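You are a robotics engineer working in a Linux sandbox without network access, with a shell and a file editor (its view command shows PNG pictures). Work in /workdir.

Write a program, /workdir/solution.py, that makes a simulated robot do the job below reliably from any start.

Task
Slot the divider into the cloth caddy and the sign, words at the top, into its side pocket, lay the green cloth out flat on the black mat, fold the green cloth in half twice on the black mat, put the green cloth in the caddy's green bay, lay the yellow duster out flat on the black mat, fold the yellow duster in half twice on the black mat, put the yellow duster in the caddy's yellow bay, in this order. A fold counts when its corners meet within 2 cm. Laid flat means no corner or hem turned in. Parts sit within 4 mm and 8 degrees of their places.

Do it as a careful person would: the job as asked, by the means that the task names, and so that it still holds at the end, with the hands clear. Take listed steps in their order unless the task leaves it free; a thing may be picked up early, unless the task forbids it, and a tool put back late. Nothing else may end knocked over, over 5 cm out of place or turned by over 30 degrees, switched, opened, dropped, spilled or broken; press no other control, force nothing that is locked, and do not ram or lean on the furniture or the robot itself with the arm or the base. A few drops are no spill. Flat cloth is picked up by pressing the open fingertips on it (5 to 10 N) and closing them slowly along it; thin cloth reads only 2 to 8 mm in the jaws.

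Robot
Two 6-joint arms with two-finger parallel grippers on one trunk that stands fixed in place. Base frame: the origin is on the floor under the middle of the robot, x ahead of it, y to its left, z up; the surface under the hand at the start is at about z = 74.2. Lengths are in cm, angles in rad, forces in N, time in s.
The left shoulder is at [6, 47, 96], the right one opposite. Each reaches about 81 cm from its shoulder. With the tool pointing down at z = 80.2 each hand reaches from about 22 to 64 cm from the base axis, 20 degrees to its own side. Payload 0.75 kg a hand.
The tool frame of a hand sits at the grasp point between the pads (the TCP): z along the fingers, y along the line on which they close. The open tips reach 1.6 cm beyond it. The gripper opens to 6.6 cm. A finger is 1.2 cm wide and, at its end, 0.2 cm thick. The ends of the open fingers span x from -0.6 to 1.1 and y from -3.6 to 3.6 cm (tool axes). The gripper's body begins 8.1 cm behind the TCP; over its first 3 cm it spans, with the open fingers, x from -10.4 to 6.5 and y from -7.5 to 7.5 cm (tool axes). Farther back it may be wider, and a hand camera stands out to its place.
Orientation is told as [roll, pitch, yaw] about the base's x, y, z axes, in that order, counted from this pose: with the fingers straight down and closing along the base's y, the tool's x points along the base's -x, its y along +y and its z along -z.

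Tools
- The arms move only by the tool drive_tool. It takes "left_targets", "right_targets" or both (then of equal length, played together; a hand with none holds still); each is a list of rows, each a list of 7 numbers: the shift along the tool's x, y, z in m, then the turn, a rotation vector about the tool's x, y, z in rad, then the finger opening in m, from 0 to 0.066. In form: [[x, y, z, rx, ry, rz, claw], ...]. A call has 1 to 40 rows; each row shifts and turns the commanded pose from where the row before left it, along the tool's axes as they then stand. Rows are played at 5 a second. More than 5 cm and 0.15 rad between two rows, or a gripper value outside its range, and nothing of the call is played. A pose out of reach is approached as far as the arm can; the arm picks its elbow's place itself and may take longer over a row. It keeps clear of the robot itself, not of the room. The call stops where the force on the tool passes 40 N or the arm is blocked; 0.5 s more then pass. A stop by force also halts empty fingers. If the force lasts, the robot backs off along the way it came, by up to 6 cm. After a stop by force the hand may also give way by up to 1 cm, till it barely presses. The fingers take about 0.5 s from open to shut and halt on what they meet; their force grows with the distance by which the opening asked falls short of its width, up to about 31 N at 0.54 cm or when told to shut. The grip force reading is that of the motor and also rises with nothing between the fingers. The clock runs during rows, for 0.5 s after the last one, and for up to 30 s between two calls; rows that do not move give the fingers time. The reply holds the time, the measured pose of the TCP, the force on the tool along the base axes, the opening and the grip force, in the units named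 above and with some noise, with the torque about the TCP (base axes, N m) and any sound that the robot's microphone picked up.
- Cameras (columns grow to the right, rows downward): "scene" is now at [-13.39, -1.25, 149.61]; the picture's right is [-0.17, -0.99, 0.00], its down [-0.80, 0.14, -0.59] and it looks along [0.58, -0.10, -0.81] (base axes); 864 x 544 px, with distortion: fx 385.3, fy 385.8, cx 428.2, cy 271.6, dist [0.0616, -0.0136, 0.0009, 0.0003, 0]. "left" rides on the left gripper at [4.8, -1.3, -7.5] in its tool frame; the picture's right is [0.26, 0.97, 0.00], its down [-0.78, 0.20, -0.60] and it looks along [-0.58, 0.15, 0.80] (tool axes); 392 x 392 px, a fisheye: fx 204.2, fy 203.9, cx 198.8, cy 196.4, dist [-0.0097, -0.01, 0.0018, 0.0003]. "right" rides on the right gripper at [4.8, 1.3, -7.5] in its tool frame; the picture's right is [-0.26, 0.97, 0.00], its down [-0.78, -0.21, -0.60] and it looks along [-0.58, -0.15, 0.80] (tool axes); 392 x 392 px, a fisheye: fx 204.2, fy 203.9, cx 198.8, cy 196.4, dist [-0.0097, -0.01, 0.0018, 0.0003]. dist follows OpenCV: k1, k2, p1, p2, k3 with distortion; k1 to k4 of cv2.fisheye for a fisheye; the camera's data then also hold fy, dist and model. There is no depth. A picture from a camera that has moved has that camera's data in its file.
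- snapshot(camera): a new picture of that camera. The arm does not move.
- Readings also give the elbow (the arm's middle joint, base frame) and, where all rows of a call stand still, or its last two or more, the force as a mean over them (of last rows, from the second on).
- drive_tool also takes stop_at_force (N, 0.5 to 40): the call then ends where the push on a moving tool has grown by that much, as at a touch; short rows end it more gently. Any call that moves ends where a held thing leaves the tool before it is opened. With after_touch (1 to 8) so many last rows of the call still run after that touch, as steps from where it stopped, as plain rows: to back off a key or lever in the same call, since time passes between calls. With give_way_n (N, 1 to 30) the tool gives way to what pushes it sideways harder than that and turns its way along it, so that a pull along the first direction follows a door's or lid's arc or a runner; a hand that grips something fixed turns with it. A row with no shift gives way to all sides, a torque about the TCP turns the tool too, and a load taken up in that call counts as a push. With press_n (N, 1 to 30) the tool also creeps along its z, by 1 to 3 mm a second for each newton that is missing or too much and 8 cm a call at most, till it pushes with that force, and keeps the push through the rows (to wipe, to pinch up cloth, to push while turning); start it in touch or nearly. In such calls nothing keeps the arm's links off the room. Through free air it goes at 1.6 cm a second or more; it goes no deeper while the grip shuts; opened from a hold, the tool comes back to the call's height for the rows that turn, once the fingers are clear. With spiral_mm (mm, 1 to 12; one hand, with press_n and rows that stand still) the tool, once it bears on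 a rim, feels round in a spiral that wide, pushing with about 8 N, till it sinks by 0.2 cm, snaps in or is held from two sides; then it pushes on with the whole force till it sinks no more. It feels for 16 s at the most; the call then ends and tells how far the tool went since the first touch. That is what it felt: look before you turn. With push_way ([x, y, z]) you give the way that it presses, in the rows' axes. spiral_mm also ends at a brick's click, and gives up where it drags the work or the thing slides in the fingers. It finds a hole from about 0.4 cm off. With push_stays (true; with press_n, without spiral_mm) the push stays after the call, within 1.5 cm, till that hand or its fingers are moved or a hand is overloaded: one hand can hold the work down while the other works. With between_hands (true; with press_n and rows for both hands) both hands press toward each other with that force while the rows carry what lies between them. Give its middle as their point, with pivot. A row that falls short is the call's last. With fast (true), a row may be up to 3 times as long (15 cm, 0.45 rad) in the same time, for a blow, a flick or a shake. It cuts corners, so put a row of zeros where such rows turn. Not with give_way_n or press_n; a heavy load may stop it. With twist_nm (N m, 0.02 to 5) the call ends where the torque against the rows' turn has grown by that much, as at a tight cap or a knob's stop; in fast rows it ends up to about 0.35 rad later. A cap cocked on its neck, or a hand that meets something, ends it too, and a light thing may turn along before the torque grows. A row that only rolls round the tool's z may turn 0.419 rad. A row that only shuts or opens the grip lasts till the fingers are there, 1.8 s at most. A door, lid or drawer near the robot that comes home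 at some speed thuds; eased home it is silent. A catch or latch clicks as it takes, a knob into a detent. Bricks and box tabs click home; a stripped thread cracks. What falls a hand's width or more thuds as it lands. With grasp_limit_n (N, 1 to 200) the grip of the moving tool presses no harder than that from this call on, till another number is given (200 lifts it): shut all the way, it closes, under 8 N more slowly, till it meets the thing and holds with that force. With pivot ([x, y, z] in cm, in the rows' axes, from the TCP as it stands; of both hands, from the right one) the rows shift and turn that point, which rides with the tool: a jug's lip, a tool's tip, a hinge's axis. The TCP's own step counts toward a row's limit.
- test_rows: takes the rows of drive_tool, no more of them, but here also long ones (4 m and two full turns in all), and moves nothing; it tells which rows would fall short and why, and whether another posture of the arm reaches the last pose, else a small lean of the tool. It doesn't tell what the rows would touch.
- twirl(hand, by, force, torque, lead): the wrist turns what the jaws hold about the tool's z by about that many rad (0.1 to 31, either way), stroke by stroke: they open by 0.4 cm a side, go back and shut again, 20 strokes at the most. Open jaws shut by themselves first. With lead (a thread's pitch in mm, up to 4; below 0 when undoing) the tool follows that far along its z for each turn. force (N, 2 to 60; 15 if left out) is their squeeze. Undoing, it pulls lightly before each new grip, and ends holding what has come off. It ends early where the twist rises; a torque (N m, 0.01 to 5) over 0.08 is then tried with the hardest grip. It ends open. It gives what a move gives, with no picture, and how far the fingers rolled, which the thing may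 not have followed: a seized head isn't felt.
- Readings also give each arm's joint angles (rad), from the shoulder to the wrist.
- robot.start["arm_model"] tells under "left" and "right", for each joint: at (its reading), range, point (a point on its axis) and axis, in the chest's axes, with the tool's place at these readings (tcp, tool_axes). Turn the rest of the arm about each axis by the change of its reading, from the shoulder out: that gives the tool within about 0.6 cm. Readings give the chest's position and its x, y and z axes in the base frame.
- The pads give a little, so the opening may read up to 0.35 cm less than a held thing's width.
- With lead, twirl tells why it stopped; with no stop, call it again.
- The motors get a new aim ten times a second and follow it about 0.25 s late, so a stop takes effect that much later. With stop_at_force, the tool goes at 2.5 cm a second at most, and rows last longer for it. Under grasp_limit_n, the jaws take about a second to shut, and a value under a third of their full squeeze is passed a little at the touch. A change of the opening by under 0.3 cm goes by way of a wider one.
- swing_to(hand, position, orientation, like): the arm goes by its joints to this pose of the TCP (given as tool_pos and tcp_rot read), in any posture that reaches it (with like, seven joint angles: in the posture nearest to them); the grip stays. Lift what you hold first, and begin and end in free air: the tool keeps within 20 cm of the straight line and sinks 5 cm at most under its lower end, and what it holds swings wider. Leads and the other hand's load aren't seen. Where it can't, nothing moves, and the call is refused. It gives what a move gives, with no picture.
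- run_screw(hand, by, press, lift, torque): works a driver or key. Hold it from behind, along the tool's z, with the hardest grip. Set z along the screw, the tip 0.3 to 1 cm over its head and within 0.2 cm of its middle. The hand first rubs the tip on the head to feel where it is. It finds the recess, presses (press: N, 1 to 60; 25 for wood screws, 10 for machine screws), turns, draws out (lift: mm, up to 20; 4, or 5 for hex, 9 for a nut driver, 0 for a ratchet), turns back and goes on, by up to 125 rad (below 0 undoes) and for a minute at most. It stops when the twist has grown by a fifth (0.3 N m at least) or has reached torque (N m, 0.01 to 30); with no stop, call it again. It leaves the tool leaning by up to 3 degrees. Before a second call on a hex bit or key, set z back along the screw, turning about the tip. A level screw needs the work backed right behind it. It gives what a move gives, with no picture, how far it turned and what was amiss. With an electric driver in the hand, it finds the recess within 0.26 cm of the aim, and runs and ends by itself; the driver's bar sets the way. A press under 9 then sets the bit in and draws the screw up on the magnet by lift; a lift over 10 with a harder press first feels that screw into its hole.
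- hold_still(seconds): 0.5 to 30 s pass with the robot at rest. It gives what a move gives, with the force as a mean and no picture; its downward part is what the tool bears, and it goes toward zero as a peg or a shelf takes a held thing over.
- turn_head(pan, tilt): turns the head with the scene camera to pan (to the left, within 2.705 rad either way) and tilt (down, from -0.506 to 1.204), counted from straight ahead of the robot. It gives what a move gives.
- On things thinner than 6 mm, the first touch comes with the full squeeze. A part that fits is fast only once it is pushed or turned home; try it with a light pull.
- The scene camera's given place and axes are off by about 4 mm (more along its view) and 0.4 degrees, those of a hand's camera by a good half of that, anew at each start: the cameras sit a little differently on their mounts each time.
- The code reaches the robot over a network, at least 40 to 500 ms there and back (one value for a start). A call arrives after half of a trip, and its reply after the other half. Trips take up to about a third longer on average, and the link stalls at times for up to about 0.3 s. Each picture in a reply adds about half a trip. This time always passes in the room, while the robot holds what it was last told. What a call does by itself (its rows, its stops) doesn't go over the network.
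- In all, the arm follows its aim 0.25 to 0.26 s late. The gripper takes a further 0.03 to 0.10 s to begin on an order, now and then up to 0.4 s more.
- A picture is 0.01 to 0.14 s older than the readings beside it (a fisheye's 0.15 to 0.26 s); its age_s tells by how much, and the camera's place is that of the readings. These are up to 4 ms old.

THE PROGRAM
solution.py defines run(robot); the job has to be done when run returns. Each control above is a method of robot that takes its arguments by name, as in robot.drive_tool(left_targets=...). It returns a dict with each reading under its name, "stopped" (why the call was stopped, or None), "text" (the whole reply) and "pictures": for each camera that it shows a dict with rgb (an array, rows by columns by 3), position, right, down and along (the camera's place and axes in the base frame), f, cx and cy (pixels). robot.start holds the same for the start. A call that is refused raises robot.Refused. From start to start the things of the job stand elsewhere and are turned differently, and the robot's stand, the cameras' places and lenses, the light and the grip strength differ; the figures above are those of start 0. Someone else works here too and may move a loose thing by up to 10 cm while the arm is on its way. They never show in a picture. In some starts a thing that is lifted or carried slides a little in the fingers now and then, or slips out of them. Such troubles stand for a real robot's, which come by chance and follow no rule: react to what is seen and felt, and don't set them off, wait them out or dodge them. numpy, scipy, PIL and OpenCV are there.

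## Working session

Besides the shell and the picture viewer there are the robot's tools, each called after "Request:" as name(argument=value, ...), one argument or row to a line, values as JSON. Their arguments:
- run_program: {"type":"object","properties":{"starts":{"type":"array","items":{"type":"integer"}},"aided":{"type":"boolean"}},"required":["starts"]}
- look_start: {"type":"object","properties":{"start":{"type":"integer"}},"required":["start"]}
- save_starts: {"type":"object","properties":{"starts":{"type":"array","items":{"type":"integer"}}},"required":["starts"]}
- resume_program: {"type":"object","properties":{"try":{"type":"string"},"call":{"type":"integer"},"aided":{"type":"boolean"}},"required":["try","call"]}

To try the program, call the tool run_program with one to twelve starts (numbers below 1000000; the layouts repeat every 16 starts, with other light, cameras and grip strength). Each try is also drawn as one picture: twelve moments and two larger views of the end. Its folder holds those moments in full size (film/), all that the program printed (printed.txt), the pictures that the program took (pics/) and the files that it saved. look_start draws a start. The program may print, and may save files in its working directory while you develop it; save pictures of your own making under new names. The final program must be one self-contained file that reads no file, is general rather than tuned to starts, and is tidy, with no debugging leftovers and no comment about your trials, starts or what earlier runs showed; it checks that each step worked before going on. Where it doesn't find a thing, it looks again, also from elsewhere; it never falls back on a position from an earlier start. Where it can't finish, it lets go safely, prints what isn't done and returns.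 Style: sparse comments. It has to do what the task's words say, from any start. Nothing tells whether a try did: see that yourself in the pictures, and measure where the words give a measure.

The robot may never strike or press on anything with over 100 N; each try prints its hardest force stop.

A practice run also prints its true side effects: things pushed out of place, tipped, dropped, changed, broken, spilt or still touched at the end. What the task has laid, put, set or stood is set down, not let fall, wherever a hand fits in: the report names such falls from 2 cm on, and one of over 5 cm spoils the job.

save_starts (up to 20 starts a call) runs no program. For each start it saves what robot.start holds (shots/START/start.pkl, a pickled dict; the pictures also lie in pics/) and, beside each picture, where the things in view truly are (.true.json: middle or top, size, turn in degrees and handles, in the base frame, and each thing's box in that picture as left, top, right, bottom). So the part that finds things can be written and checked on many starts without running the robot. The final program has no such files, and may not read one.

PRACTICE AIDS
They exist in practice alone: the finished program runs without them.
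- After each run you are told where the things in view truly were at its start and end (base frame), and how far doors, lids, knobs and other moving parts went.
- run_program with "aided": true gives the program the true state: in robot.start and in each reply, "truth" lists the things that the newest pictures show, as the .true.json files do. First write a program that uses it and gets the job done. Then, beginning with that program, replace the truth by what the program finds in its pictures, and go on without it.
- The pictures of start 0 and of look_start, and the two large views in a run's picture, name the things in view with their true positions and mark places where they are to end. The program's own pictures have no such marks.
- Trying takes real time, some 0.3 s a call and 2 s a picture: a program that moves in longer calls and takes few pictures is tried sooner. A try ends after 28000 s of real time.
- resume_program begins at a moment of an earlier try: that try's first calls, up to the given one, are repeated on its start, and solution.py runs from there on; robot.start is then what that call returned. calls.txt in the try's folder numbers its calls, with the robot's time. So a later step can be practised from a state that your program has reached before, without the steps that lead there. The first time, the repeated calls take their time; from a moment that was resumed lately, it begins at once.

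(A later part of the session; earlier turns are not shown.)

```bash
cd /workdir && cat src/h_spread.py
```

```text
class Spreader:
    """Opens a cloth out: what trails when it is drawn over the mat is always one of its corners or hems."""

    def __init__(self, hands, colour, side, thickness):
        self.hands, self.world, self.rig = hands, hands.world, hands.rig
        self.colour, self.side, self.thickness = colour, side, thickness
        mat = self.world.mat.pos
        self.near = mat[0] - MAT_SIZE[0] / 2 + 2.0
        self.middle = mat[1] + np.clip(-mat[1], -1.5, 1.5)
        self.rng = np.random.default_rng(0)
        self.doubtful, self.stale, self.smoothed, self.crosswise, self.open_corner = [], 0, 0, False, None

    def square(self, outline):
        """The corners of the spread cloth, anticlockwise from the near right one, and by how much each falls short."""
        box = cv2.boxPoints(cv2.minAreaRect(outline.points.astype(np.float32)))
        box = np.array(sorted(box, key=lambda p: angle_of(p - outline.centre)), float)
        sides = np.linalg.norm(box - np.roll(box, 1, 0), axis=1)
        short = -outline.inside(box)
        P('   square', round(outline.area / self.side ** 2, 3), sides[:2], short, self.world.on_mat(outline))
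        spread = outline.area > 0.92 * self.side ** 2 and np.abs(sides - self.side).max() < 1.8 and short.max() < 3
        return (box, short) if spread and self.world.on_mat(outline, 0.5) else (None, None)

    @staticmethod
    def bulge(outline, a, b):
        return np.abs((outline.between(a, b) - a.xy) @ left_of(unit(b.xy - a.xy))).max()

    def hems(self, outline):
        """Pairs of corners that seem to be the ends of one hem, the likeliest first."""
        found = []
        for a, b in product(outline.corners, repeat=2):
            length = norm(a.xy - b.xy) / self.side
            if 0.72 < length < 1.07 and len(outline.between(a, b)) * outline.plan.step < 1.25 * length * self.side:
                nearness = left_of(unit(b.xy - a.xy))[0]
                score = a.quality + b.quality + 0.2 * abs(nearness) - 3 * max(0.97 - length, 0) - 0.15 * self.bulge(outline, a, b)
                score -= 0.5 * sum(norm(c.xy - xy) < 6 for c in (a, b) for xy in self.doubtful)
                if score > 0.3 and (nearness > -0.5 or not self.hands.held):
                    found.append((score + self.rng.uniform(0, 0.1), a, b))
        return sorted(found, key=lambda f: -f[0])

    def hem_pinches(self, outline):
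        hands, rig = self.hands, self.rig
        held, hands.held, pair = hands.held, {}, None
        for score, a, b in self.hems(outline)[:3]:
            P('   hem', round(score, 2), a.xy, b.xy)
            left, right = (a, b) if a.xy[1] > b.xy[1] else (b, a)
            pair = pair or hands.together(hands.edge_pinches(rig.left, outline, left, left is a),
                                          hands.edge_pinches(rig.right, outline, right, right is a))
        hands.held = held
        return pair

    def tip_pinch(self, arm, outline, depth, partner=None):
        """A pinch at the corner that lies farthest by the measure depth."""
        farthest = max((depth(c.xy) for c in outline.corners), default=0)
        found = []
        for corner in outline.corners:
            # seen from the head, raised folds look like corners on the far side
            hidden = max(-corner.inward @ unit(corner.xy), 0) * (outline.area < 0.4 * self.side ** 2 and partner is None)
            cost = 0.4 * (farthest - depth(corner.xy)) - corner.sharpness + hidden + self.rng.uniform(0, 0.2)
            # held exactly on its diagonal, a cloth hides one free corner under the other
            opposite = partner is not None and norm(corner.xy - partner) > self.side + 6.5
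            for ahead in (True, False) if cost < 2 else ():
                options = {"offsets": (5.0, 6.0, 4.0)} if opposite else {}
                for pinch in self.hands.edge_pinches(arm, outline, corner, ahead, **options)[:1]:
                    towards = 0 if partner is None else pinch.along @ unit(partner - pinch.point)
                    found.append((cost + 0.6 * pinch.cost - 0.5 * towards, pinch))
        return min(found, key=lambda f: f[0])[1] if found else None

    def take_one_layer(self, pinches, outline):
        """Where an edge pinch has caught several layers, a light one farther in takes only the top one."""
        hands, again = self.hands, []
        hands.take(pinches, outline, self.colour)
        for p in pinches:
            pose = p.pose.shifted(-2.2 * p.outer * unit(at(p.pose.axes[:, 1], 0.0)) + at(p.along, 0.0) * 1.5)
            if p.arm.width > 0.18 + 1.3 * self.thickness and p.arm.reaches(pose) and hands.room(p.arm, pose) > 0.8:
                again.append(Pinch(p.arm, pose, p.point, 0.0, p.along))
                again[-1].outer, again[-1].offset, again[-1].bite = p.outer, p.offset + 1.5, 5.7
        if again:
            hands.let_go(*(p.arm for p in again))
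            hands.take(again, outline, self.colour, 8.0)

    def any_pinch(self, outline):
        """A pinch somewhere on the cloth, for when no corner can be had."""
        hands, plan = self.hands, outline.plan
        spots = plan.xy[outline.field > min(2.5, 0.6 * outline.field.max())]
        for spot in spots[self.rng.permutation(len(spots))[:25]]:
            for arm, yaw in product(self.rig.arms, (0.0, np.pi / 2)):
                pinches = hands.ridge_pinches(arm, at(spot, SURFACE + 0.9), heading(self.world.caddy.yaw + yaw), 0.0, 5.5)
                if pinches and spot[0] > self.world.edge + 3:
                    return pinches[0]
        raise Mishap("the cloth is out of reach")

    def trail(self, arm):
        """One hand lets the cloth hang free and draws it out along the table."""
        hands, here, x = self.hands, arm.goal, self.near + 7.5
        top = self.side * 1.41
        if arm is self.rig.left:
            first, way = max(self.world.mat.pos[1] - 12, -12), ((0, top), (14, top - 14), (28, 12), (38, 4), (44, 2))
        else:
            first, way = self.world.mat.pos[1] + 10, ((-6, top), (0, top - 10), (-8, 14), (-16, 4), (-19, 2))
        tips = [np.array([x, first + y, SURFACE + z]) for y, z in way]
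        tips = [at(here.tip + share * (tips[0] - here.tip), SURFACE + z) for share, z in ((0.1, 16), (0.5, top - 5))] + tips
        path = [arm.reaching(tips[0], here.facing)]
        path += [arm.reaching(tip, -arm.side * max(abs(arm.bearing(tip)), 0.9), 0.15) for tip in tips[1:]]
        hands.carry({arm: path[:3]}, 20, rest=4)
        hands.carry({arm: path[3:]}, 20)
        self.crosswise = False
        if arm is self.rig.right:
            hands.let_go(arm)

    def spread(self):
        """Both hands let the cloth hang free, pull it taut and draw it onto the mat."""
        hands, arms = self.hands, self.rig.arms
        span = norm(arms[0].goal.tip - arms[1].goal.tip) - 0.3
        hang = np.array([self.near + 6, self.middle, SURFACE + self.side + 3])
        facings = hands.hang(hang, span)
        while span < 1.41 * self.side - 2:
            span += 2.0
            hands.both([hands.pair(hang, span, facings)], 8, rest=1)
            P('   span', round(span, 1), round(hands.span(), 1))
            if span - hands.span() > 0.8:
                break
        span = hands.span() - 0.6
        is_hem = abs(span + sum(p.offset for p in hands.held.values()) - self.side) < 3
        length = np.interp(span, [self.side - 2, 1.41 * self.side - 5], [self.side - 1.5, 0.75 * self.side])
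        # a pinched hem stays turned in unless it leads the way
        leading = np.array([hands.held[arm].outer * arm.goal.axes[0, 1] for arm in arms])
        towards = is_hem and (leading < 0).all()
        if towards:
            end = self.near + 1.5
            way = [(end + x, SURFACE + z, cant) for x, z, cant in (
                (length + 4, length + 2, -1), (length - 1, length - 2, -1), (0.6 * length, 0.58 * length, -1),
                (0.3 * length, 0.22 * length, -0.6), (3, 2.5, 0), (0, 1.2, 0))]
        else:
            end = self.near + length + 0.8
            way = [(x, z, cant * (x < end - 5)) for x, z, cant in hands.over_edge(length, end, 1.2)]
        middle = self.middle - is_hem * (hands.held[arms[0]].offset - hands.held[arms[1]].offset) / 2
        while middle < self.middle + 8 and hands.room(arms[1], hands.pair(at([end, middle], SURFACE), span, facings)[1].opened(4.5)) < 1.0:
            middle += 0.5
        pairs = [hands.pair(np.array([x, middle, z]), span, facings, cant=0.3 * cant) for x, z, cant in way]
        P('   spread', round(span, 1), 'hem', is_hem, 'leading', leading, 'middle', middle)
        hands.both(pairs[:1], 15, rest=3)
        hands.both(pairs[1:], [20] * (len(pairs) - 2) + [10])
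        self.doubtful = [arm.goal.tip[:2] for arm, lead in zip(arms, leading) if (lead < 0) != towards]
        self.crosswise = not is_hem
        if is_hem:
            hands.let_go(*arms)

    def strokes(self, arm, corner, centre):
        """Ways of stroking out over a corner, the best first."""
        for skew in (0.0, 0.3, -0.3, 0.55, -0.55):
            outward = heading(angle_of(corner - centre) + skew)
            start = corner + 1.9 * unit(centre - corner) - 3.0 * outward
            found = []
            for p in self.hands.ridge_pinches(arm, at(start, SURFACE), left_of(outward), 0.0, 0.6, cant=-X.scant):
                end, p.along = p.pose.shifted(at(2.8 * outward, 0.0), 6.2), outward
                if self.hands.room(arm, end) > 0.5 and arm.reaches(end):
                    found.append(p)
            if found:
                break
        return found

    def smooth(self, outline, corners, short):
        for pair in ((3, 0), (2, 1)):
            options = [self.strokes(arm, corners[k], corners.mean(0)) for arm, k in zip(self.rig.arms, pair) if short[k] > X.short]
            pinches = len(options) > 1 and self.hands.together(*options) or [found[0] for found in options if found][:1]
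            P('   smooth', [len(found) for found in options], len(pinches))
            if pinches:
                self.hands.stroke(pinches, outline, self.colour)

    def open_further(self, outline):
        hands, rig, held = self.hands, self.rig, list(self.hands.held)
        share, hint, self.open_corner, self.smoothed = outline.area / self.side ** 2, self.open_corner, None, 0
        self.stale = 0 if share > 0.8 else self.stale
        pinches = self.hem_pinches(outline) if share > 0.48 and len(held) != 1 and self.stale < 2 else None
        if pinches:
            self.stale += 1
            hands.let_go(*held)
            self.take_one_layer(pinches, outline)
            return self.spread()
        if held:
            keeper = min(held[::-1], key=lambda arm: hands.held[arm].offset > 3.5 or not hands.held[arm].outer)
            hold = keeper.goal.tip[:2]
            hands.let_go(*(arm for arm in held if arm is not keeper))
            pinch = self.tip_pinch(rig.other(keeper), outline, (lambda xy: -xy[0]) if self.crosswise else lambda xy: norm(xy - hold), hold)
            if pinch is None or norm(pinch.point - hold) < 14 or len(hands.missed) > 1:
                return hands.let_go(keeper)
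            self.take_one_layer([pinch], outline) if self.crosswise else hands.take([pinch], outline, self.colour)
            return self.spread()
        self.stale = 0
        pinch = len(hands.missed) < 3 and self.tip_pinch(rig.left, outline, lambda xy: 0.0 if hint is None else -norm(xy - hint))
        if pinch and (hint is not None or share > 0.4):
            self.take_one_layer([pinch], outline)
        else:
            pinch = pinch or self.any_pinch(outline)
            hands.take([pinch], outline, self.colour)
        return self.trail(pinch.arm)

    def carry_on(self):
        """After a mishap: a corner that is still held is kept for the next step."""
        hands = self.hands
        try:
            hands.lift_free()
            if len(hands.held) == 1:
                arm, = hands.held
                if arm.goal.tip[2] > SURFACE + 5:
                    hands.stand_by()
                    self.trail(arm)
                return
        except Mishap:
            pass
        hands.recover()

    def work_on(self, outline):
        """Takes the next step towards a flat cloth; gives its corners once it is."""
        corners, short = (None, None) if self.hands.held else self.square(outline)
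        if corners is not None:
            measure(TOP[0], 'flat%d' % self.smoothed, outline); P('M   short', short)
            if short.max() > X.short and self.smoothed < X.smooth:
                self.smoothed += 1
                return self.smooth(outline, corners, short)
            if short.max() < X.accept:
                return corners
        self.open_further(outline)
        return None
```

```bash
cd /workdir && cat src/c_arm.py src/f_outline.py && cat dev/p_k.py dev/t_m.py
```

```text
SURFACE = 74.2
TIP = 1.6
OPEN = 6.6
ROW_TIME = 0.2
TRIM_LIMIT = np.array([3.0] * 3 + [0.15] * 3)


class Pose:
    """A rigid frame; for a hand also the finger opening and how hard it is to press down."""

    def __init__(self, pos, axes=np.eye(3), grip=None, push=0.0):
        self.pos, self.axes, self.grip, self.push = np.array(pos, float), np.array(axes, float), grip, push

    def __matmul__(self, other):
        if isinstance(other, Pose):
            return Pose(self.pos + self.axes @ other.pos, self.axes @ other.axes)
        return np.asarray(other, float) @ self.axes.T + self.pos

    def inverse(self):
        return Pose(-self.pos @ self.axes, self.axes.T)

    def shifted(self, by, grip=None):
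        return Pose(self.pos + by, self.axes, self.grip if grip is None else grip)

    def raised(self, by, grip=None):
        return self.shifted(UP * by, grip)

    def opened(self, grip):
        return Pose(self.pos, self.axes, grip)

    def twisted(self, twist):
        return Pose(self.pos + twist[:3], turn(twist[3:]) @ self.axes, self.grip)

    def twist_to(self, other):
        return np.r_[other.pos - self.pos, turn_of(other.axes @ self.axes.T)]

    @property
    def yaw(self):
        return angle_of(self.axes[:, 0])

    @property
    def facing(self):
        """Heading of a hand."""
        return angle_of(-left_of(self.axes[:, 1]))

    @property
    def tip(self):
        return self.pos + TIP * self.axes[:, 2]


def level(xy, z, yaw):
    return Pose(at(xy, z), turn(UP * yaw))


def hand_axes(yaw, lean=0.0, cant=0.0):
    """Fingers down and closing across the heading yaw; they lean towards that heading and cant to its left."""
    return turn(UP * yaw) @ turn([cant, 0, 0]) @ turn([0, -lean, 0]) @ POINT_DOWN


def tips_at(tip, axes, grip=None):
    return Pose(tip - TIP * axes[:, 2], axes, grip)


class Arm:
    """One arm: its reach, its command, and how its true pose differs from the read one."""

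    SPREAD = np.r_[[0.04] * 6, [0.5, 0.5, 0.15], [0.2] * 3, [0.004] * 3]
    LOOSENESS = np.diag([0.08] * 3 + [0.003] * 3) ** 2
    FRICTION = np.array([4.0, 10.0, 5.5, 1.0, 1.0, 5.0]) / 1000
    STIFFNESS = np.array([2.4, 2.4, 2.7, 1.1, 1.1, 1.1]) * 1e4

    def __init__(self, name, start):
        self.name = name
        model = start["arm_model"][name]
        points = np.array(model["point"]) + start["chest position"]
        self.shoulder = points[1]
        self.side = np.sign(self.shoulder[1])
        self.upper, self.fore = norm(points[3] - points[1]), norm(points[5] - points[3])
        self.hand = norm(np.array(model["tcp"]) + start["chest position"] - points[5])
        self.information, self.evidence = np.diag(self.SPREAD ** -2), np.zeros(len(self.SPREAD))
        self.offsets = self.evidence.copy()
        self.update(start)
        self.aim = self.sent = self.read.opened(min(self.width, OPEN))
        self.trim, self.lead = np.zeros(6), np.zeros(6)

    def update(self, reply):
        axes = Rotation.from_euler("xyz", reply[self.name + "_tcp_rot"]).as_matrix() @ POINT_DOWN
        self.read = Pose(reply[self.name + "_tool_pos"], axes)
        self.width = reply[self.name + "_grip_width"]
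        self.force = np.array(reply.get(self.name + "_mean force", reply[self.name + "_force"]))

    def links(self, pose):
        wrist = pose.pos - self.hand * pose.axes[:, 2]
        span = wrist - self.shoulder
        out, far = unit(at(span, 0.0)), norm(span)
        rise = np.arcsin(span[2] / far) + np.arccos(
            np.clip((self.upper ** 2 + far ** 2 - self.fore ** 2) / (2 * self.upper * far), -1, 1))
        return out, rise, self.shoulder + self.upper * (np.cos(rise) * out + np.sin(rise) * UP), wrist

    def roll(self, pose):
        """Angle of the last joint."""
        _, _, elbow, wrist = self.links(pose)
        hinge = unit(np.cross(wrist - elbow, pose.axes[:, 2]))
        return float(np.arctan2(hinge @ pose.axes[:, 0], hinge @ pose.axes[:, 1]))

    def slack(self, pose):
        """How far, in cm, the pose lies inside the arm's comfortable range."""
        out, rise, elbow, wrist = self.links(pose)
        fore, z = unit(wrist - elbow), pose.axes[:, 2]
        bend, hinge = np.arccos(np.clip(fore @ z, -1, 1)), unit(np.cross(fore, z))
        span = norm(wrist - self.shoulder)
        return float(min(self.upper + self.fore - 0.6 - span, span - 16, 12 * (rise - 0.19), 12 * (bend - 0.25),
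                         12 * (2.1 - bend), 8 * (2.8 - abs(self.roll(pose))), 8 * (hinge @ np.cross(UP, out) - 0.2)))

    def error_basis(self, pose):
        """Twists of the tool (first nine) and its camera (all) per unit of each unknown offset."""
        out, _, elbow, wrist = self.links(pose)
        across, fore, z = np.cross(UP, out), unit(wrist - elbow), pose.axes[:, 2]
        joints = ((UP, self.shoulder), (across, self.shoulder), (across, elbow), (fore, wrist),
                  (unit(np.cross(fore, z)), wrist), (z, wrist))
        lens = pose @ [4.8, -1.3 * self.side, -7.5]
        turns = [np.r_[np.cross(a, pose.pos - p), a] for a, p in joints + tuple((a, lens) for a in pose.axes.T)]
        shifts = [np.r_[a, 0, 0, 0] for a in (*np.eye(3), *pose.axes.T)]
        return np.array(turns[:6] + shifts + turns[6:]).T

    def error(self, read):
        return self.error_basis(read)[:, :9] @ self.offsets[:9]

    def learn(self, twist, covariance):
        basis, weight = self.error_basis(self.read), np.linalg.inv(covariance + self.LOOSENESS)
        self.information = self.information + basis.T @ weight @ basis
        self.evidence = self.evidence + basis.T @ weight @ twist
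        self.offsets = np.linalg.solve(self.information, self.evidence)

    def to_read(self, pose):
        guess = pose.twisted(-self.error(pose))
        return pose.twisted(-self.error(guess))

    @property
    def pose(self):
        return self.read.twisted(self.error(self.read))

    @property
    def goal(self):
        return self.aim.twisted(self.error(self.aim))

    def reaches(self, *poses, slack=0.0):
        error = self.error(poses[0]) if self.slack(poses[0]) > -6 else np.zeros(6)
        return all(self.slack(p.twisted(-error)) >= slack for p in poses)

    def reaching(self, tip, yaw, lean=0.0, cant=0.0, grip=None, slack=0.5):
        """Pose with the fingertips at tip, leaning and canted as little more than asked as the reach allows."""
        low = tip[2] < SURFACE + 5
        options = [(abs(l - lean) + 1.6 * abs(c - cant) + (l - lean) ** 2, l, c)
                   for l in lean + np.arange(-0.5, 1.3, 0.05) for c in cant + np.arange(-0.7, 0.75, 0.1)
                   if np.hypot(l, c) < (0.7 if low else 1.35)]
        error, best = self.error(tips_at(tip, hand_axes(yaw, lean, cant))), (-np.inf, None)
        for _, l, c in sorted(options):
            pose = tips_at(tip, hand_axes(yaw, l, c), grip)
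            room = self.slack(pose.twisted(-error))
            if room >= slack:
                return pose
            best = max(best, (room, pose), key=lambda b: b[0])
        return best[1]

    def bearing(self, point):
        return angle_of(np.asarray(point)[:2] - self.shoulder[:2])

    def between(self, a, b, share):
        """Pose on the way from a to b, turning the way that the last joint allows."""
        turning = wrap(angle_of(b.axes[:, 1]) - angle_of(a.axes[:, 1]))
        if abs(turning) > 1.0 and min(-a.axes[2, 2], -b.axes[2, 2]) > 0.4:
            expected = self.roll(a) - self.roll(b) + wrap(self.bearing(b.pos) - self.bearing(a.pos))
            turning = expected + wrap(turning - expected)
        rest = turn_of(turn(-UP * turning) @ b.axes @ a.axes.T)
        return Pose(a.pos + share * (b.pos - a.pos), turn(UP * turning * share) @ turn(rest * share) @ a.axes,
                    a.grip + share * (b.grip - a.grip)), abs(turning) + norm(rest)

    def overcome(self, twist, pose):
        """Leads each joint's command by its friction, the way that it is to move."""
        jacobian = self.error_basis(pose)[:, :6]
        if pose.push:
            # the joints are wound up so that the fingertips press straight down and do not skid
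            self.lead = np.zeros(6)
            return jacobian @ (jacobian[2] * -pose.push / self.STIFFNESS)
        step = np.linalg.solve(jacobian, twist)
        self.lead = np.clip(self.lead + 5 * np.sign(step) * np.maximum(np.abs(step) - 3e-4, 0), -self.FRICTION, self.FRICTION)
        return jacobian @ self.lead

    def row_to(self, pose):
        command = pose.twisted(self.trim + self.overcome(self.aim.twist_to(pose), pose))
        shift, spin = (command.pos - self.sent.pos) @ self.sent.axes, turn_of(self.sent.axes.T @ command.axes)
        shift, spin = shift * min(1.0, 4.95 / max(norm(shift), 1e-9)), spin * min(1.0, 0.148 / max(norm(spin), 1e-9))
        self.aim, self.sent = pose, self.sent @ Pose(shift, turn(spin))
        return [float(v) for v in (*(shift / 100), *spin, np.clip(pose.grip, 0, OPEN) / 100)]

    def resume(self, sent):
        self.sent, self.aim = sent, self.read.opened(self.aim.grip)

    def body(self, grip):
        """Points on the outside of the hand, in the tool's frame."""
        fingers = [[x, side * (grip / 2 + y), z] for side in (-1, 1) for z, wide, thick in
                   ((TIP, 0.6, 0.2), (0, 0.8, 1.0), (-1.5, 1.0, 1.8), (-3, 1.3, 3.2), (-4.5, 1.8, 4.2), (-6.5, 2.0, 4.2))
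                   for x in (-wide, wide) for y in (0, thick)]
        rail = [[x, y, z] for x in (-3.5, 3.5) for y in np.linspace(-7.5, 7.5, 7) for z in (-8.1, -11.5)]
        camera = [[x, y - 1.3 * self.side, z] for x in (3.5, 6.5) for y in (-1.4, 1.4) for z in (-6.4, -9)]
        bracket = [[x, y, z] for x in (-7, -10.6) for y in (-3, 0, 3) for z in (-8.1, -11, -14)]
        wrist = [[x, y, z] for x in (-3, 3) for y in (-3.5, 3.5) for z in (-15, -19, -23)]
        return np.array(fingers + rail + camera + bracket + wrist)


class Rig:
    """Moves both arms in true coordinates."""

    def __init__(self, robot):
        self.robot = robot
        self.left, self.right = Arm("left", robot.start), Arm("right", robot.start)
        self.arms = (self.left, self.right)
        self.reply = robot.start

    def other(self, arm):
        return self.right if arm is self.left else self.left

    def note(self, reply):
        self.reply = reply
        for arm in self.arms:
            arm.update(reply)

    def play(self, paths, **options):
        """Plays lists of read poses as rows; gives the reason if it was stopped."""
        first, count, skip = 0, max(len(p) for p in paths.values()), 0
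        while first < count:
            rows, trails = {}, {}
            for arm, path in paths.items():
                rows[arm.name + "_targets"], trails[arm] = [], [(arm.sent, arm.aim)]
                for pose in path[first:first + 40]:
                    rows[arm.name + "_targets"].append(arm.row_to(pose))
                    trails[arm].append((arm.sent, arm.aim))
            self.note(self.robot.drive_tool(**rows, **options))
            stopped, played = self.reply["stopped"], min(count - first, 40)
            short = re.findall(r"(\w+) hand out of reach.*?row (\d+)", self.reply["text"])
            ends = re.findall(r"row (\d+)", stopped or "")[:1] or [number for _, number in short]
            row = min([played] + [max(int(number), 1) for number in ends])
            for arm, trail in trails.items():
                arm.sent, arm.aim = trail[row]
                if stopped and "row's line" in stopped:
                    way = unit(arm.sent.pos - trail[row - 1][0].pos)
                    arm.resume(arm.sent.shifted(way * ((arm.read.pos - arm.sent.pos) @ way)))
                elif stopped or arm.name in dict(short):
                    arm.resume(arm.read)
                elif "press_n" in options:
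                    way = arm.sent.axes @ options["push_way"]
                    arm.resume(arm.sent.shifted(way * ((arm.read.pos - arm.sent.pos) @ way + 0.4)))
            if stopped:
                return stopped
            # a row that falls short ends the call; the rest of the way is taken up a little farther on
            skip += row < played
            first = min(first + row + skip, count - 1) if row < played else first + row
        return None

    def press(self, paths, force, **options):
        """Plays the paths while the hands press down."""
        way = unit(sum(-UP @ arm.sent.axes for arm in paths))
        return self.play(paths, press_n=force, push_way=[float(v) for v in way], **options)

    def move(self, paths, speed=20.0, grip_speed=12.0, rest=0, **options):
        """Moves hands together through equally many true poses; speed (cm/s) may be given per leg."""
        paths = {arm: [p] if isinstance(p, Pose) else list(p) for arm, p in paths.items()}
        legs = max(len(p) for p in paths.values())
        steps = {arm: [arm.aim] for arm in paths}
        for leg, pace in enumerate(np.broadcast_to(speed, legs)):
            ends, count = {}, 1
            for arm, path in paths.items():
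                a, b = steps[arm][-1], arm.to_read(path[min(leg, len(path) - 1)])
                ends[arm] = a, b.opened(a.grip if b.grip is None else b.grip)
                count = max(count, norm(b.pos - a.pos) / (pace * ROW_TIME), arm.between(*ends[arm], 0)[1] / 0.13,
                            abs(ends[arm][1].grip - a.grip) / (grip_speed * ROW_TIME))
            count = int(np.ceil(count))
            for arm, (a, b) in ends.items():
                steps[arm] += [arm.between(a, b, k / count)[0] for k in range(1, count + 1)]
        return self.play({arm: s[1:] + [s[-1]] * rest for arm, s in steps.items()}, **options)

    def settle(self, *arms, within=0.2, angle=0.025, rounds=3, weights=(1, 1, 1)):
        """Trims the command in free air until the hands rest where they are aimed."""
        for _ in range(rounds):
            paths = {}
            for arm in arms:
                miss = arm.read.twist_to(arm.aim)
                if norm(miss[:3] * weights) > within or norm(miss[3:]) > angle:
                    miss *= min(0.8, 1.5 / max(norm(miss[:3]), 1e-6), 0.1 / max(norm(miss[3:]), 1e-6))
                    arm.trim = np.clip(arm.trim + miss, -TRIM_LIMIT, TRIM_LIMIT)
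                    arm.overcome(miss, arm.aim)
                    paths[arm] = [arm.aim] * 2
            if not paths or self.play(paths):
                break

    def grip(self, openings, speed=12.0, rest=1, **options):
        count = max(int(np.ceil(abs(o - arm.aim.grip) / (speed * ROW_TIME))) for arm, o in openings.items())
        return self.play({arm: [arm.aim.opened(g) for g in np.r_[np.linspace(arm.aim.grip, o, count + 1)[1:], [o] * rest]]
                          for arm, o in openings.items()}, **options)

    def parked(self, arm):
        return Pose(at(arm.shoulder + [21, -3 * arm.side, 0], SURFACE + 28), hand_axes(0.0), OPEN)

    def park(self, *arms):
        paths = {}
        for arm in arms or self.arms:
            here, home = arm.goal, self.parked(arm)
            if norm(here.pos - home.pos) > 3:
                inward = unit(at(arm.shoulder - here.pos, 0.0))
                rise = max(SURFACE + 16 - here.pos[2], 0.0)
                paths[arm] = [here.raised(rise / 2), here.shifted(UP * rise + inward * rise / 3), home]
        if paths:
            self.move(paths, 22)


class Corner:
    """A convex point of an outline, with the directions of the edges that leave it."""

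    def __init__(self, outline, index):
        self.index = index
        lines, bend = [], 0.0
        for way in (1, -1):
            points = outline.stretch(index + 3 * way, index + 15 * way)
            middle = points.mean(0)
            _, spread, axes = np.linalg.svd(points - middle)
            lines.append((middle, axes[0] * np.sign(axes[0] @ (points[-1] - points[0]))))
            bend += spread[1] / np.sqrt(len(points))
        (a, self.ahead), (b, self.behind) = lines
        self.angle = float(np.arccos(np.clip(self.ahead @ self.behind, -1, 1)))
        self.xy = outline.points[index]
        meet = a + self.ahead * np.linalg.lstsq(np.c_[self.ahead, -self.behind], b - a, rcond=None)[0][0]
        blunt = norm(meet - self.xy)
        if blunt < 0.8:
            self.xy = meet
        self.inward = unit(self.ahead + self.behind)
        self.quality = float(np.exp(-((self.angle - np.pi / 2) / 0.4) ** 2 - (blunt / 0.9) ** 2 - (bend / 0.25) ** 2))
        self.sharpness = float(np.clip((2.2 - outline.wedge(index)) / 0.8, 0, 1))


class Outline:
    """A cloth seen from above; its points run anticlockwise, a grid step apart."""

    def __init__(self, plan, mask, z):
        self.plan, self.mask, self.z = plan, mask, z
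        self.area = mask.sum() * plan.step ** 2
        self.centre = plan.xy[mask].mean(0)
        self.field = plan.distance(~mask) - plan.distance(mask)
        rim = max(cv2.findContours(mask.astype(np.uint8), cv2.RETR_EXTERNAL, cv2.CHAIN_APPROX_NONE)[0], key=len)
        points = ndi.gaussian_filter1d(plan.low + rim[:, 0, ::-1] * plan.step, 1.0, axis=0, mode="wrap")
        if cv2.contourArea(points.astype(np.float32), True) < 0:
            points = points[::-1]
        points = np.vstack([points, points[:1]])
        way = np.r_[0, np.cumsum(np.linalg.norm(np.diff(points, axis=0), axis=1))]
        self.points = np.stack([np.interp(np.arange(0, way[-1], plan.step), way, p) for p in points.T], 1)
        into, onward = self.points - np.roll(self.points, 8, 0), np.roll(self.points, -8, 0) - self.points
        turning = wrap(np.arctan2(onward[:, 1], onward[:, 0]) - np.arctan2(into[:, 1], into[:, 0]))
        peaks = (turning == ndi.maximum_filter1d(turning, 15, mode="wrap")) & (turning > 0.45)
        self.corners = [Corner(self, int(k)) for k in np.flatnonzero(peaks)]

    def stretch(self, first, last):
        way = 1 if last >= first else -1
        return self.points[np.arange(first, last + way, way) % len(self.points)]

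    def wedge(self, index):
        a, tip, b = self.points[(index + np.array([-8, 0, 8])) % len(self.points)]
        return float(np.arccos(np.clip(unit(a - tip) @ unit(b - tip), -1, 1)))

    def corner_near(self, xy, within=3.0):
        near = [c for c in self.corners if norm(c.xy - xy) < within]
        return min(near, key=lambda c: norm(c.xy - xy) - 2 * c.sharpness, default=None)

    def between(self, a, b):
        return self.stretch(a.index, a.index + (b.index - a.index) % len(self.points))

    def inside(self, xy):
        """Distance from the rim, negative outside."""
        return self.plan.value(self.field, xy, -9.0)

    def between_rims(self, xy, way):
        """How far along way from xy the cloth begins and ends, on a few lines side by side."""
        steps = np.arange(-30, 30, 0.1)
        lines = (self.inside(xy + aside * left_of(way) + np.outer(steps, way)).ravel() > 0 for aside in np.arange(-3, 3.1, 1.0))
        return np.array([steps[line][[0, -1]] for line in lines if line.any()])

    def rim(self, xy, inward):
        """Where a line coming inward past xy first meets the cloth."""
        line = xy + np.outer(np.arange(-3.5, 4, 0.1), inward)
        depth = self.inside(line)
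        enters = np.flatnonzero((depth[:-1] <= 0) & (depth[1:] > 0))
        return line[enters[0]] + 0.05 * inward if len(enters) else None


def cloth_share(view, colour):
    """For each pixel, how much of it the cloth covers; NaN where the fingers hide the view."""
    rgb = view.rgb.astype(np.float32) * (TABLE_COLOUR / view.balance).astype(np.float32)
    rough = view.classes == colour
    core, rest = morph(rough, cv2.MORPH_ERODE, 1), ~morph(rough, cv2.MORPH_DILATE, 1) & (view.classes > 0)

    def nearby(where):
        weight = cv2.GaussianBlur(where.astype(np.float32), (0, 0), 1.5)[..., None]
        return cv2.GaussianBlur(rgb * where[..., None], (0, 0), 1.5) / np.maximum(weight, 1e-4), weight[..., 0] > 0.01

    (cloth, has_cloth), (ground, has_ground) = nearby(core), nearby(rest)
    share = ((rgb - ground) * (cloth - ground)).sum(-1) / np.maximum(((cloth - ground) ** 2).sum(-1), 1)
    share = np.where(has_cloth & has_ground & ~core & ~rest, np.clip(share, 0, 1), rough)
    return np.where(view.classes > 0, share, np.nan).astype(np.float32)
VARY.update(shift1=0,open1=0,force1=0,inset=0,force=0,farforce=0,ridge=0,rforce=0,off=0,tcant=0,ecant=0,touch=0,tow=0,aside=0)
def dropping(f,which,share,cant):
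    carry=f.carry; done=[]
    def c(arm,plate,held,target):
        if plate is not which or done: return carry(arm,plate,held,target)
        done.append(1); up=arm.goal.raised(5); tip=up.tip+share*at(target.tip-up.tip,0.0)
        f.rig.move({arm:[up,arm.reaching(tip,up.facing+0.3,0.2,cant,0.0)]},12); f.rig.grip({arm:4},20); f.rig.grip({arm:0},20)
        P('M DROPPED',plate.name)
    f.carry=c
@guarded
def run(robot):
    rig=Rig(robot); w=World(rig); rig.park(); w.survey(); w.calibrate(); f=Fitter(w); j=START-100
    dropping(f,*[(f.divider,0.0,0.35),(f.divider,0.8,0.3),(f.sign,0.0,0.4),(f.sign,1.0,0.4),(f.sign,0.0,-0.4),(f.divider,0.2,-0.3)][j%6])
    for p in f.plates:
        try: f.place(p)
        except Exception as e: P('M FAILED',repr(e)); rig.park()
    P('M PLATES',ROBOT[0].time)
    h=Hands(w); X.until=1250; X.once=1; X.f2=5; X.looks=40; X.short=1.3; X.accept=2.0
    for k in range(9):
        n=j//2*3+k; b=[n>>i&1 for i in range(4)]; g=START%2==0
        X.force1=(15,21)[b[0]]; X.open1=(4.0,3.0)[b[1]]; X.shift1=1.45 if g else 0.5; X.inset=2.6 if g else 2.0
        X.force=X.farforce=24 if g else (12,18)[b[0]^b[1]]; X.ridge=int(not g); X.rforce=(10,18)[b[0]]
        if g: X.tow=0; X.off=(0,2.5)[b[0]]; X.tcant=(0.5,-0.3)[b[1]]; X.ecant=(0.3,-0.1)[b[2]]; X.touch=(0.55,0.3)[b[0]^b[1]^b[2]]
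        else: X.tow=(7.5,0)[b[1]]; X.off=0; X.tcant=(0.4,-0.2)[b[2]]; X.ecant=0.0; X.touch=0.62
        P('M CYCLE',k,{k:getattr(X,k) for k in VARY})
        cloth(h,(GREEN,YELLOW)[START%2])
exec(open('/workdir/dev/mock.py').read())
Rig.settle=lambda *a,**k:None
for run,dy in (('025_start34',0),('025_start48',-1.5),('025_start40',0)):
  for colour in (GREEN,YELLOW):
    g=colour==GREEN; X.shift1=1.45 if g else 0.5; X.inset=2.6 if g else 2.0; X.ridge=int(not g)
    w=load(run); w.mat=w.mat.shifted([0,dy,0]); w.caddy=w.caddy.shifted([0,dy,0]); h=H[0]=Hands(w); sp=Spreader(h,colour,28.0,0.3 if colour==GREEN else 0.15); f=Folder(sp); my=w.mat.pos[1]
    print('==',run,colour,w.mat.pos)
    o=shape(w,(44.3,sp.middle),(28,28),0.03)
    h.stand_by(); f.fold_once(o,f.middle_pinches(sp.square(o)[0])); y=(w.rig.left.goal.tip[1]+w.rig.right.goal.tip[1])/2; x=w.rig.left.goal.tip[0]; print('mid',x,y)
    h.stand_by(); f.fold_again(shape(w,(x-5.7-0.2*g,y+0.3),(14.5+0.5*g,28),0.02)); y=(w.rig.left.goal.tip[1]+w.rig.right.goal.tip[1])/2
    x=w.rig.right.goal.tip[0]; print("endx",x,y)
    for X.tow,X.off,X.tcant,X.ecant,X.touch in ((0,2.5,-0.3,-0.1,0.3),(0,0,0.5,0.3,0.55)) if g else ((7.5,0,-0.2,0,0.62),(0,0,0.4,0,0.62)):
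        h.stand_by(); f.stow(shape(w,(x-4,y-0.3),(15,14.5)))
    w.rig.park()
```

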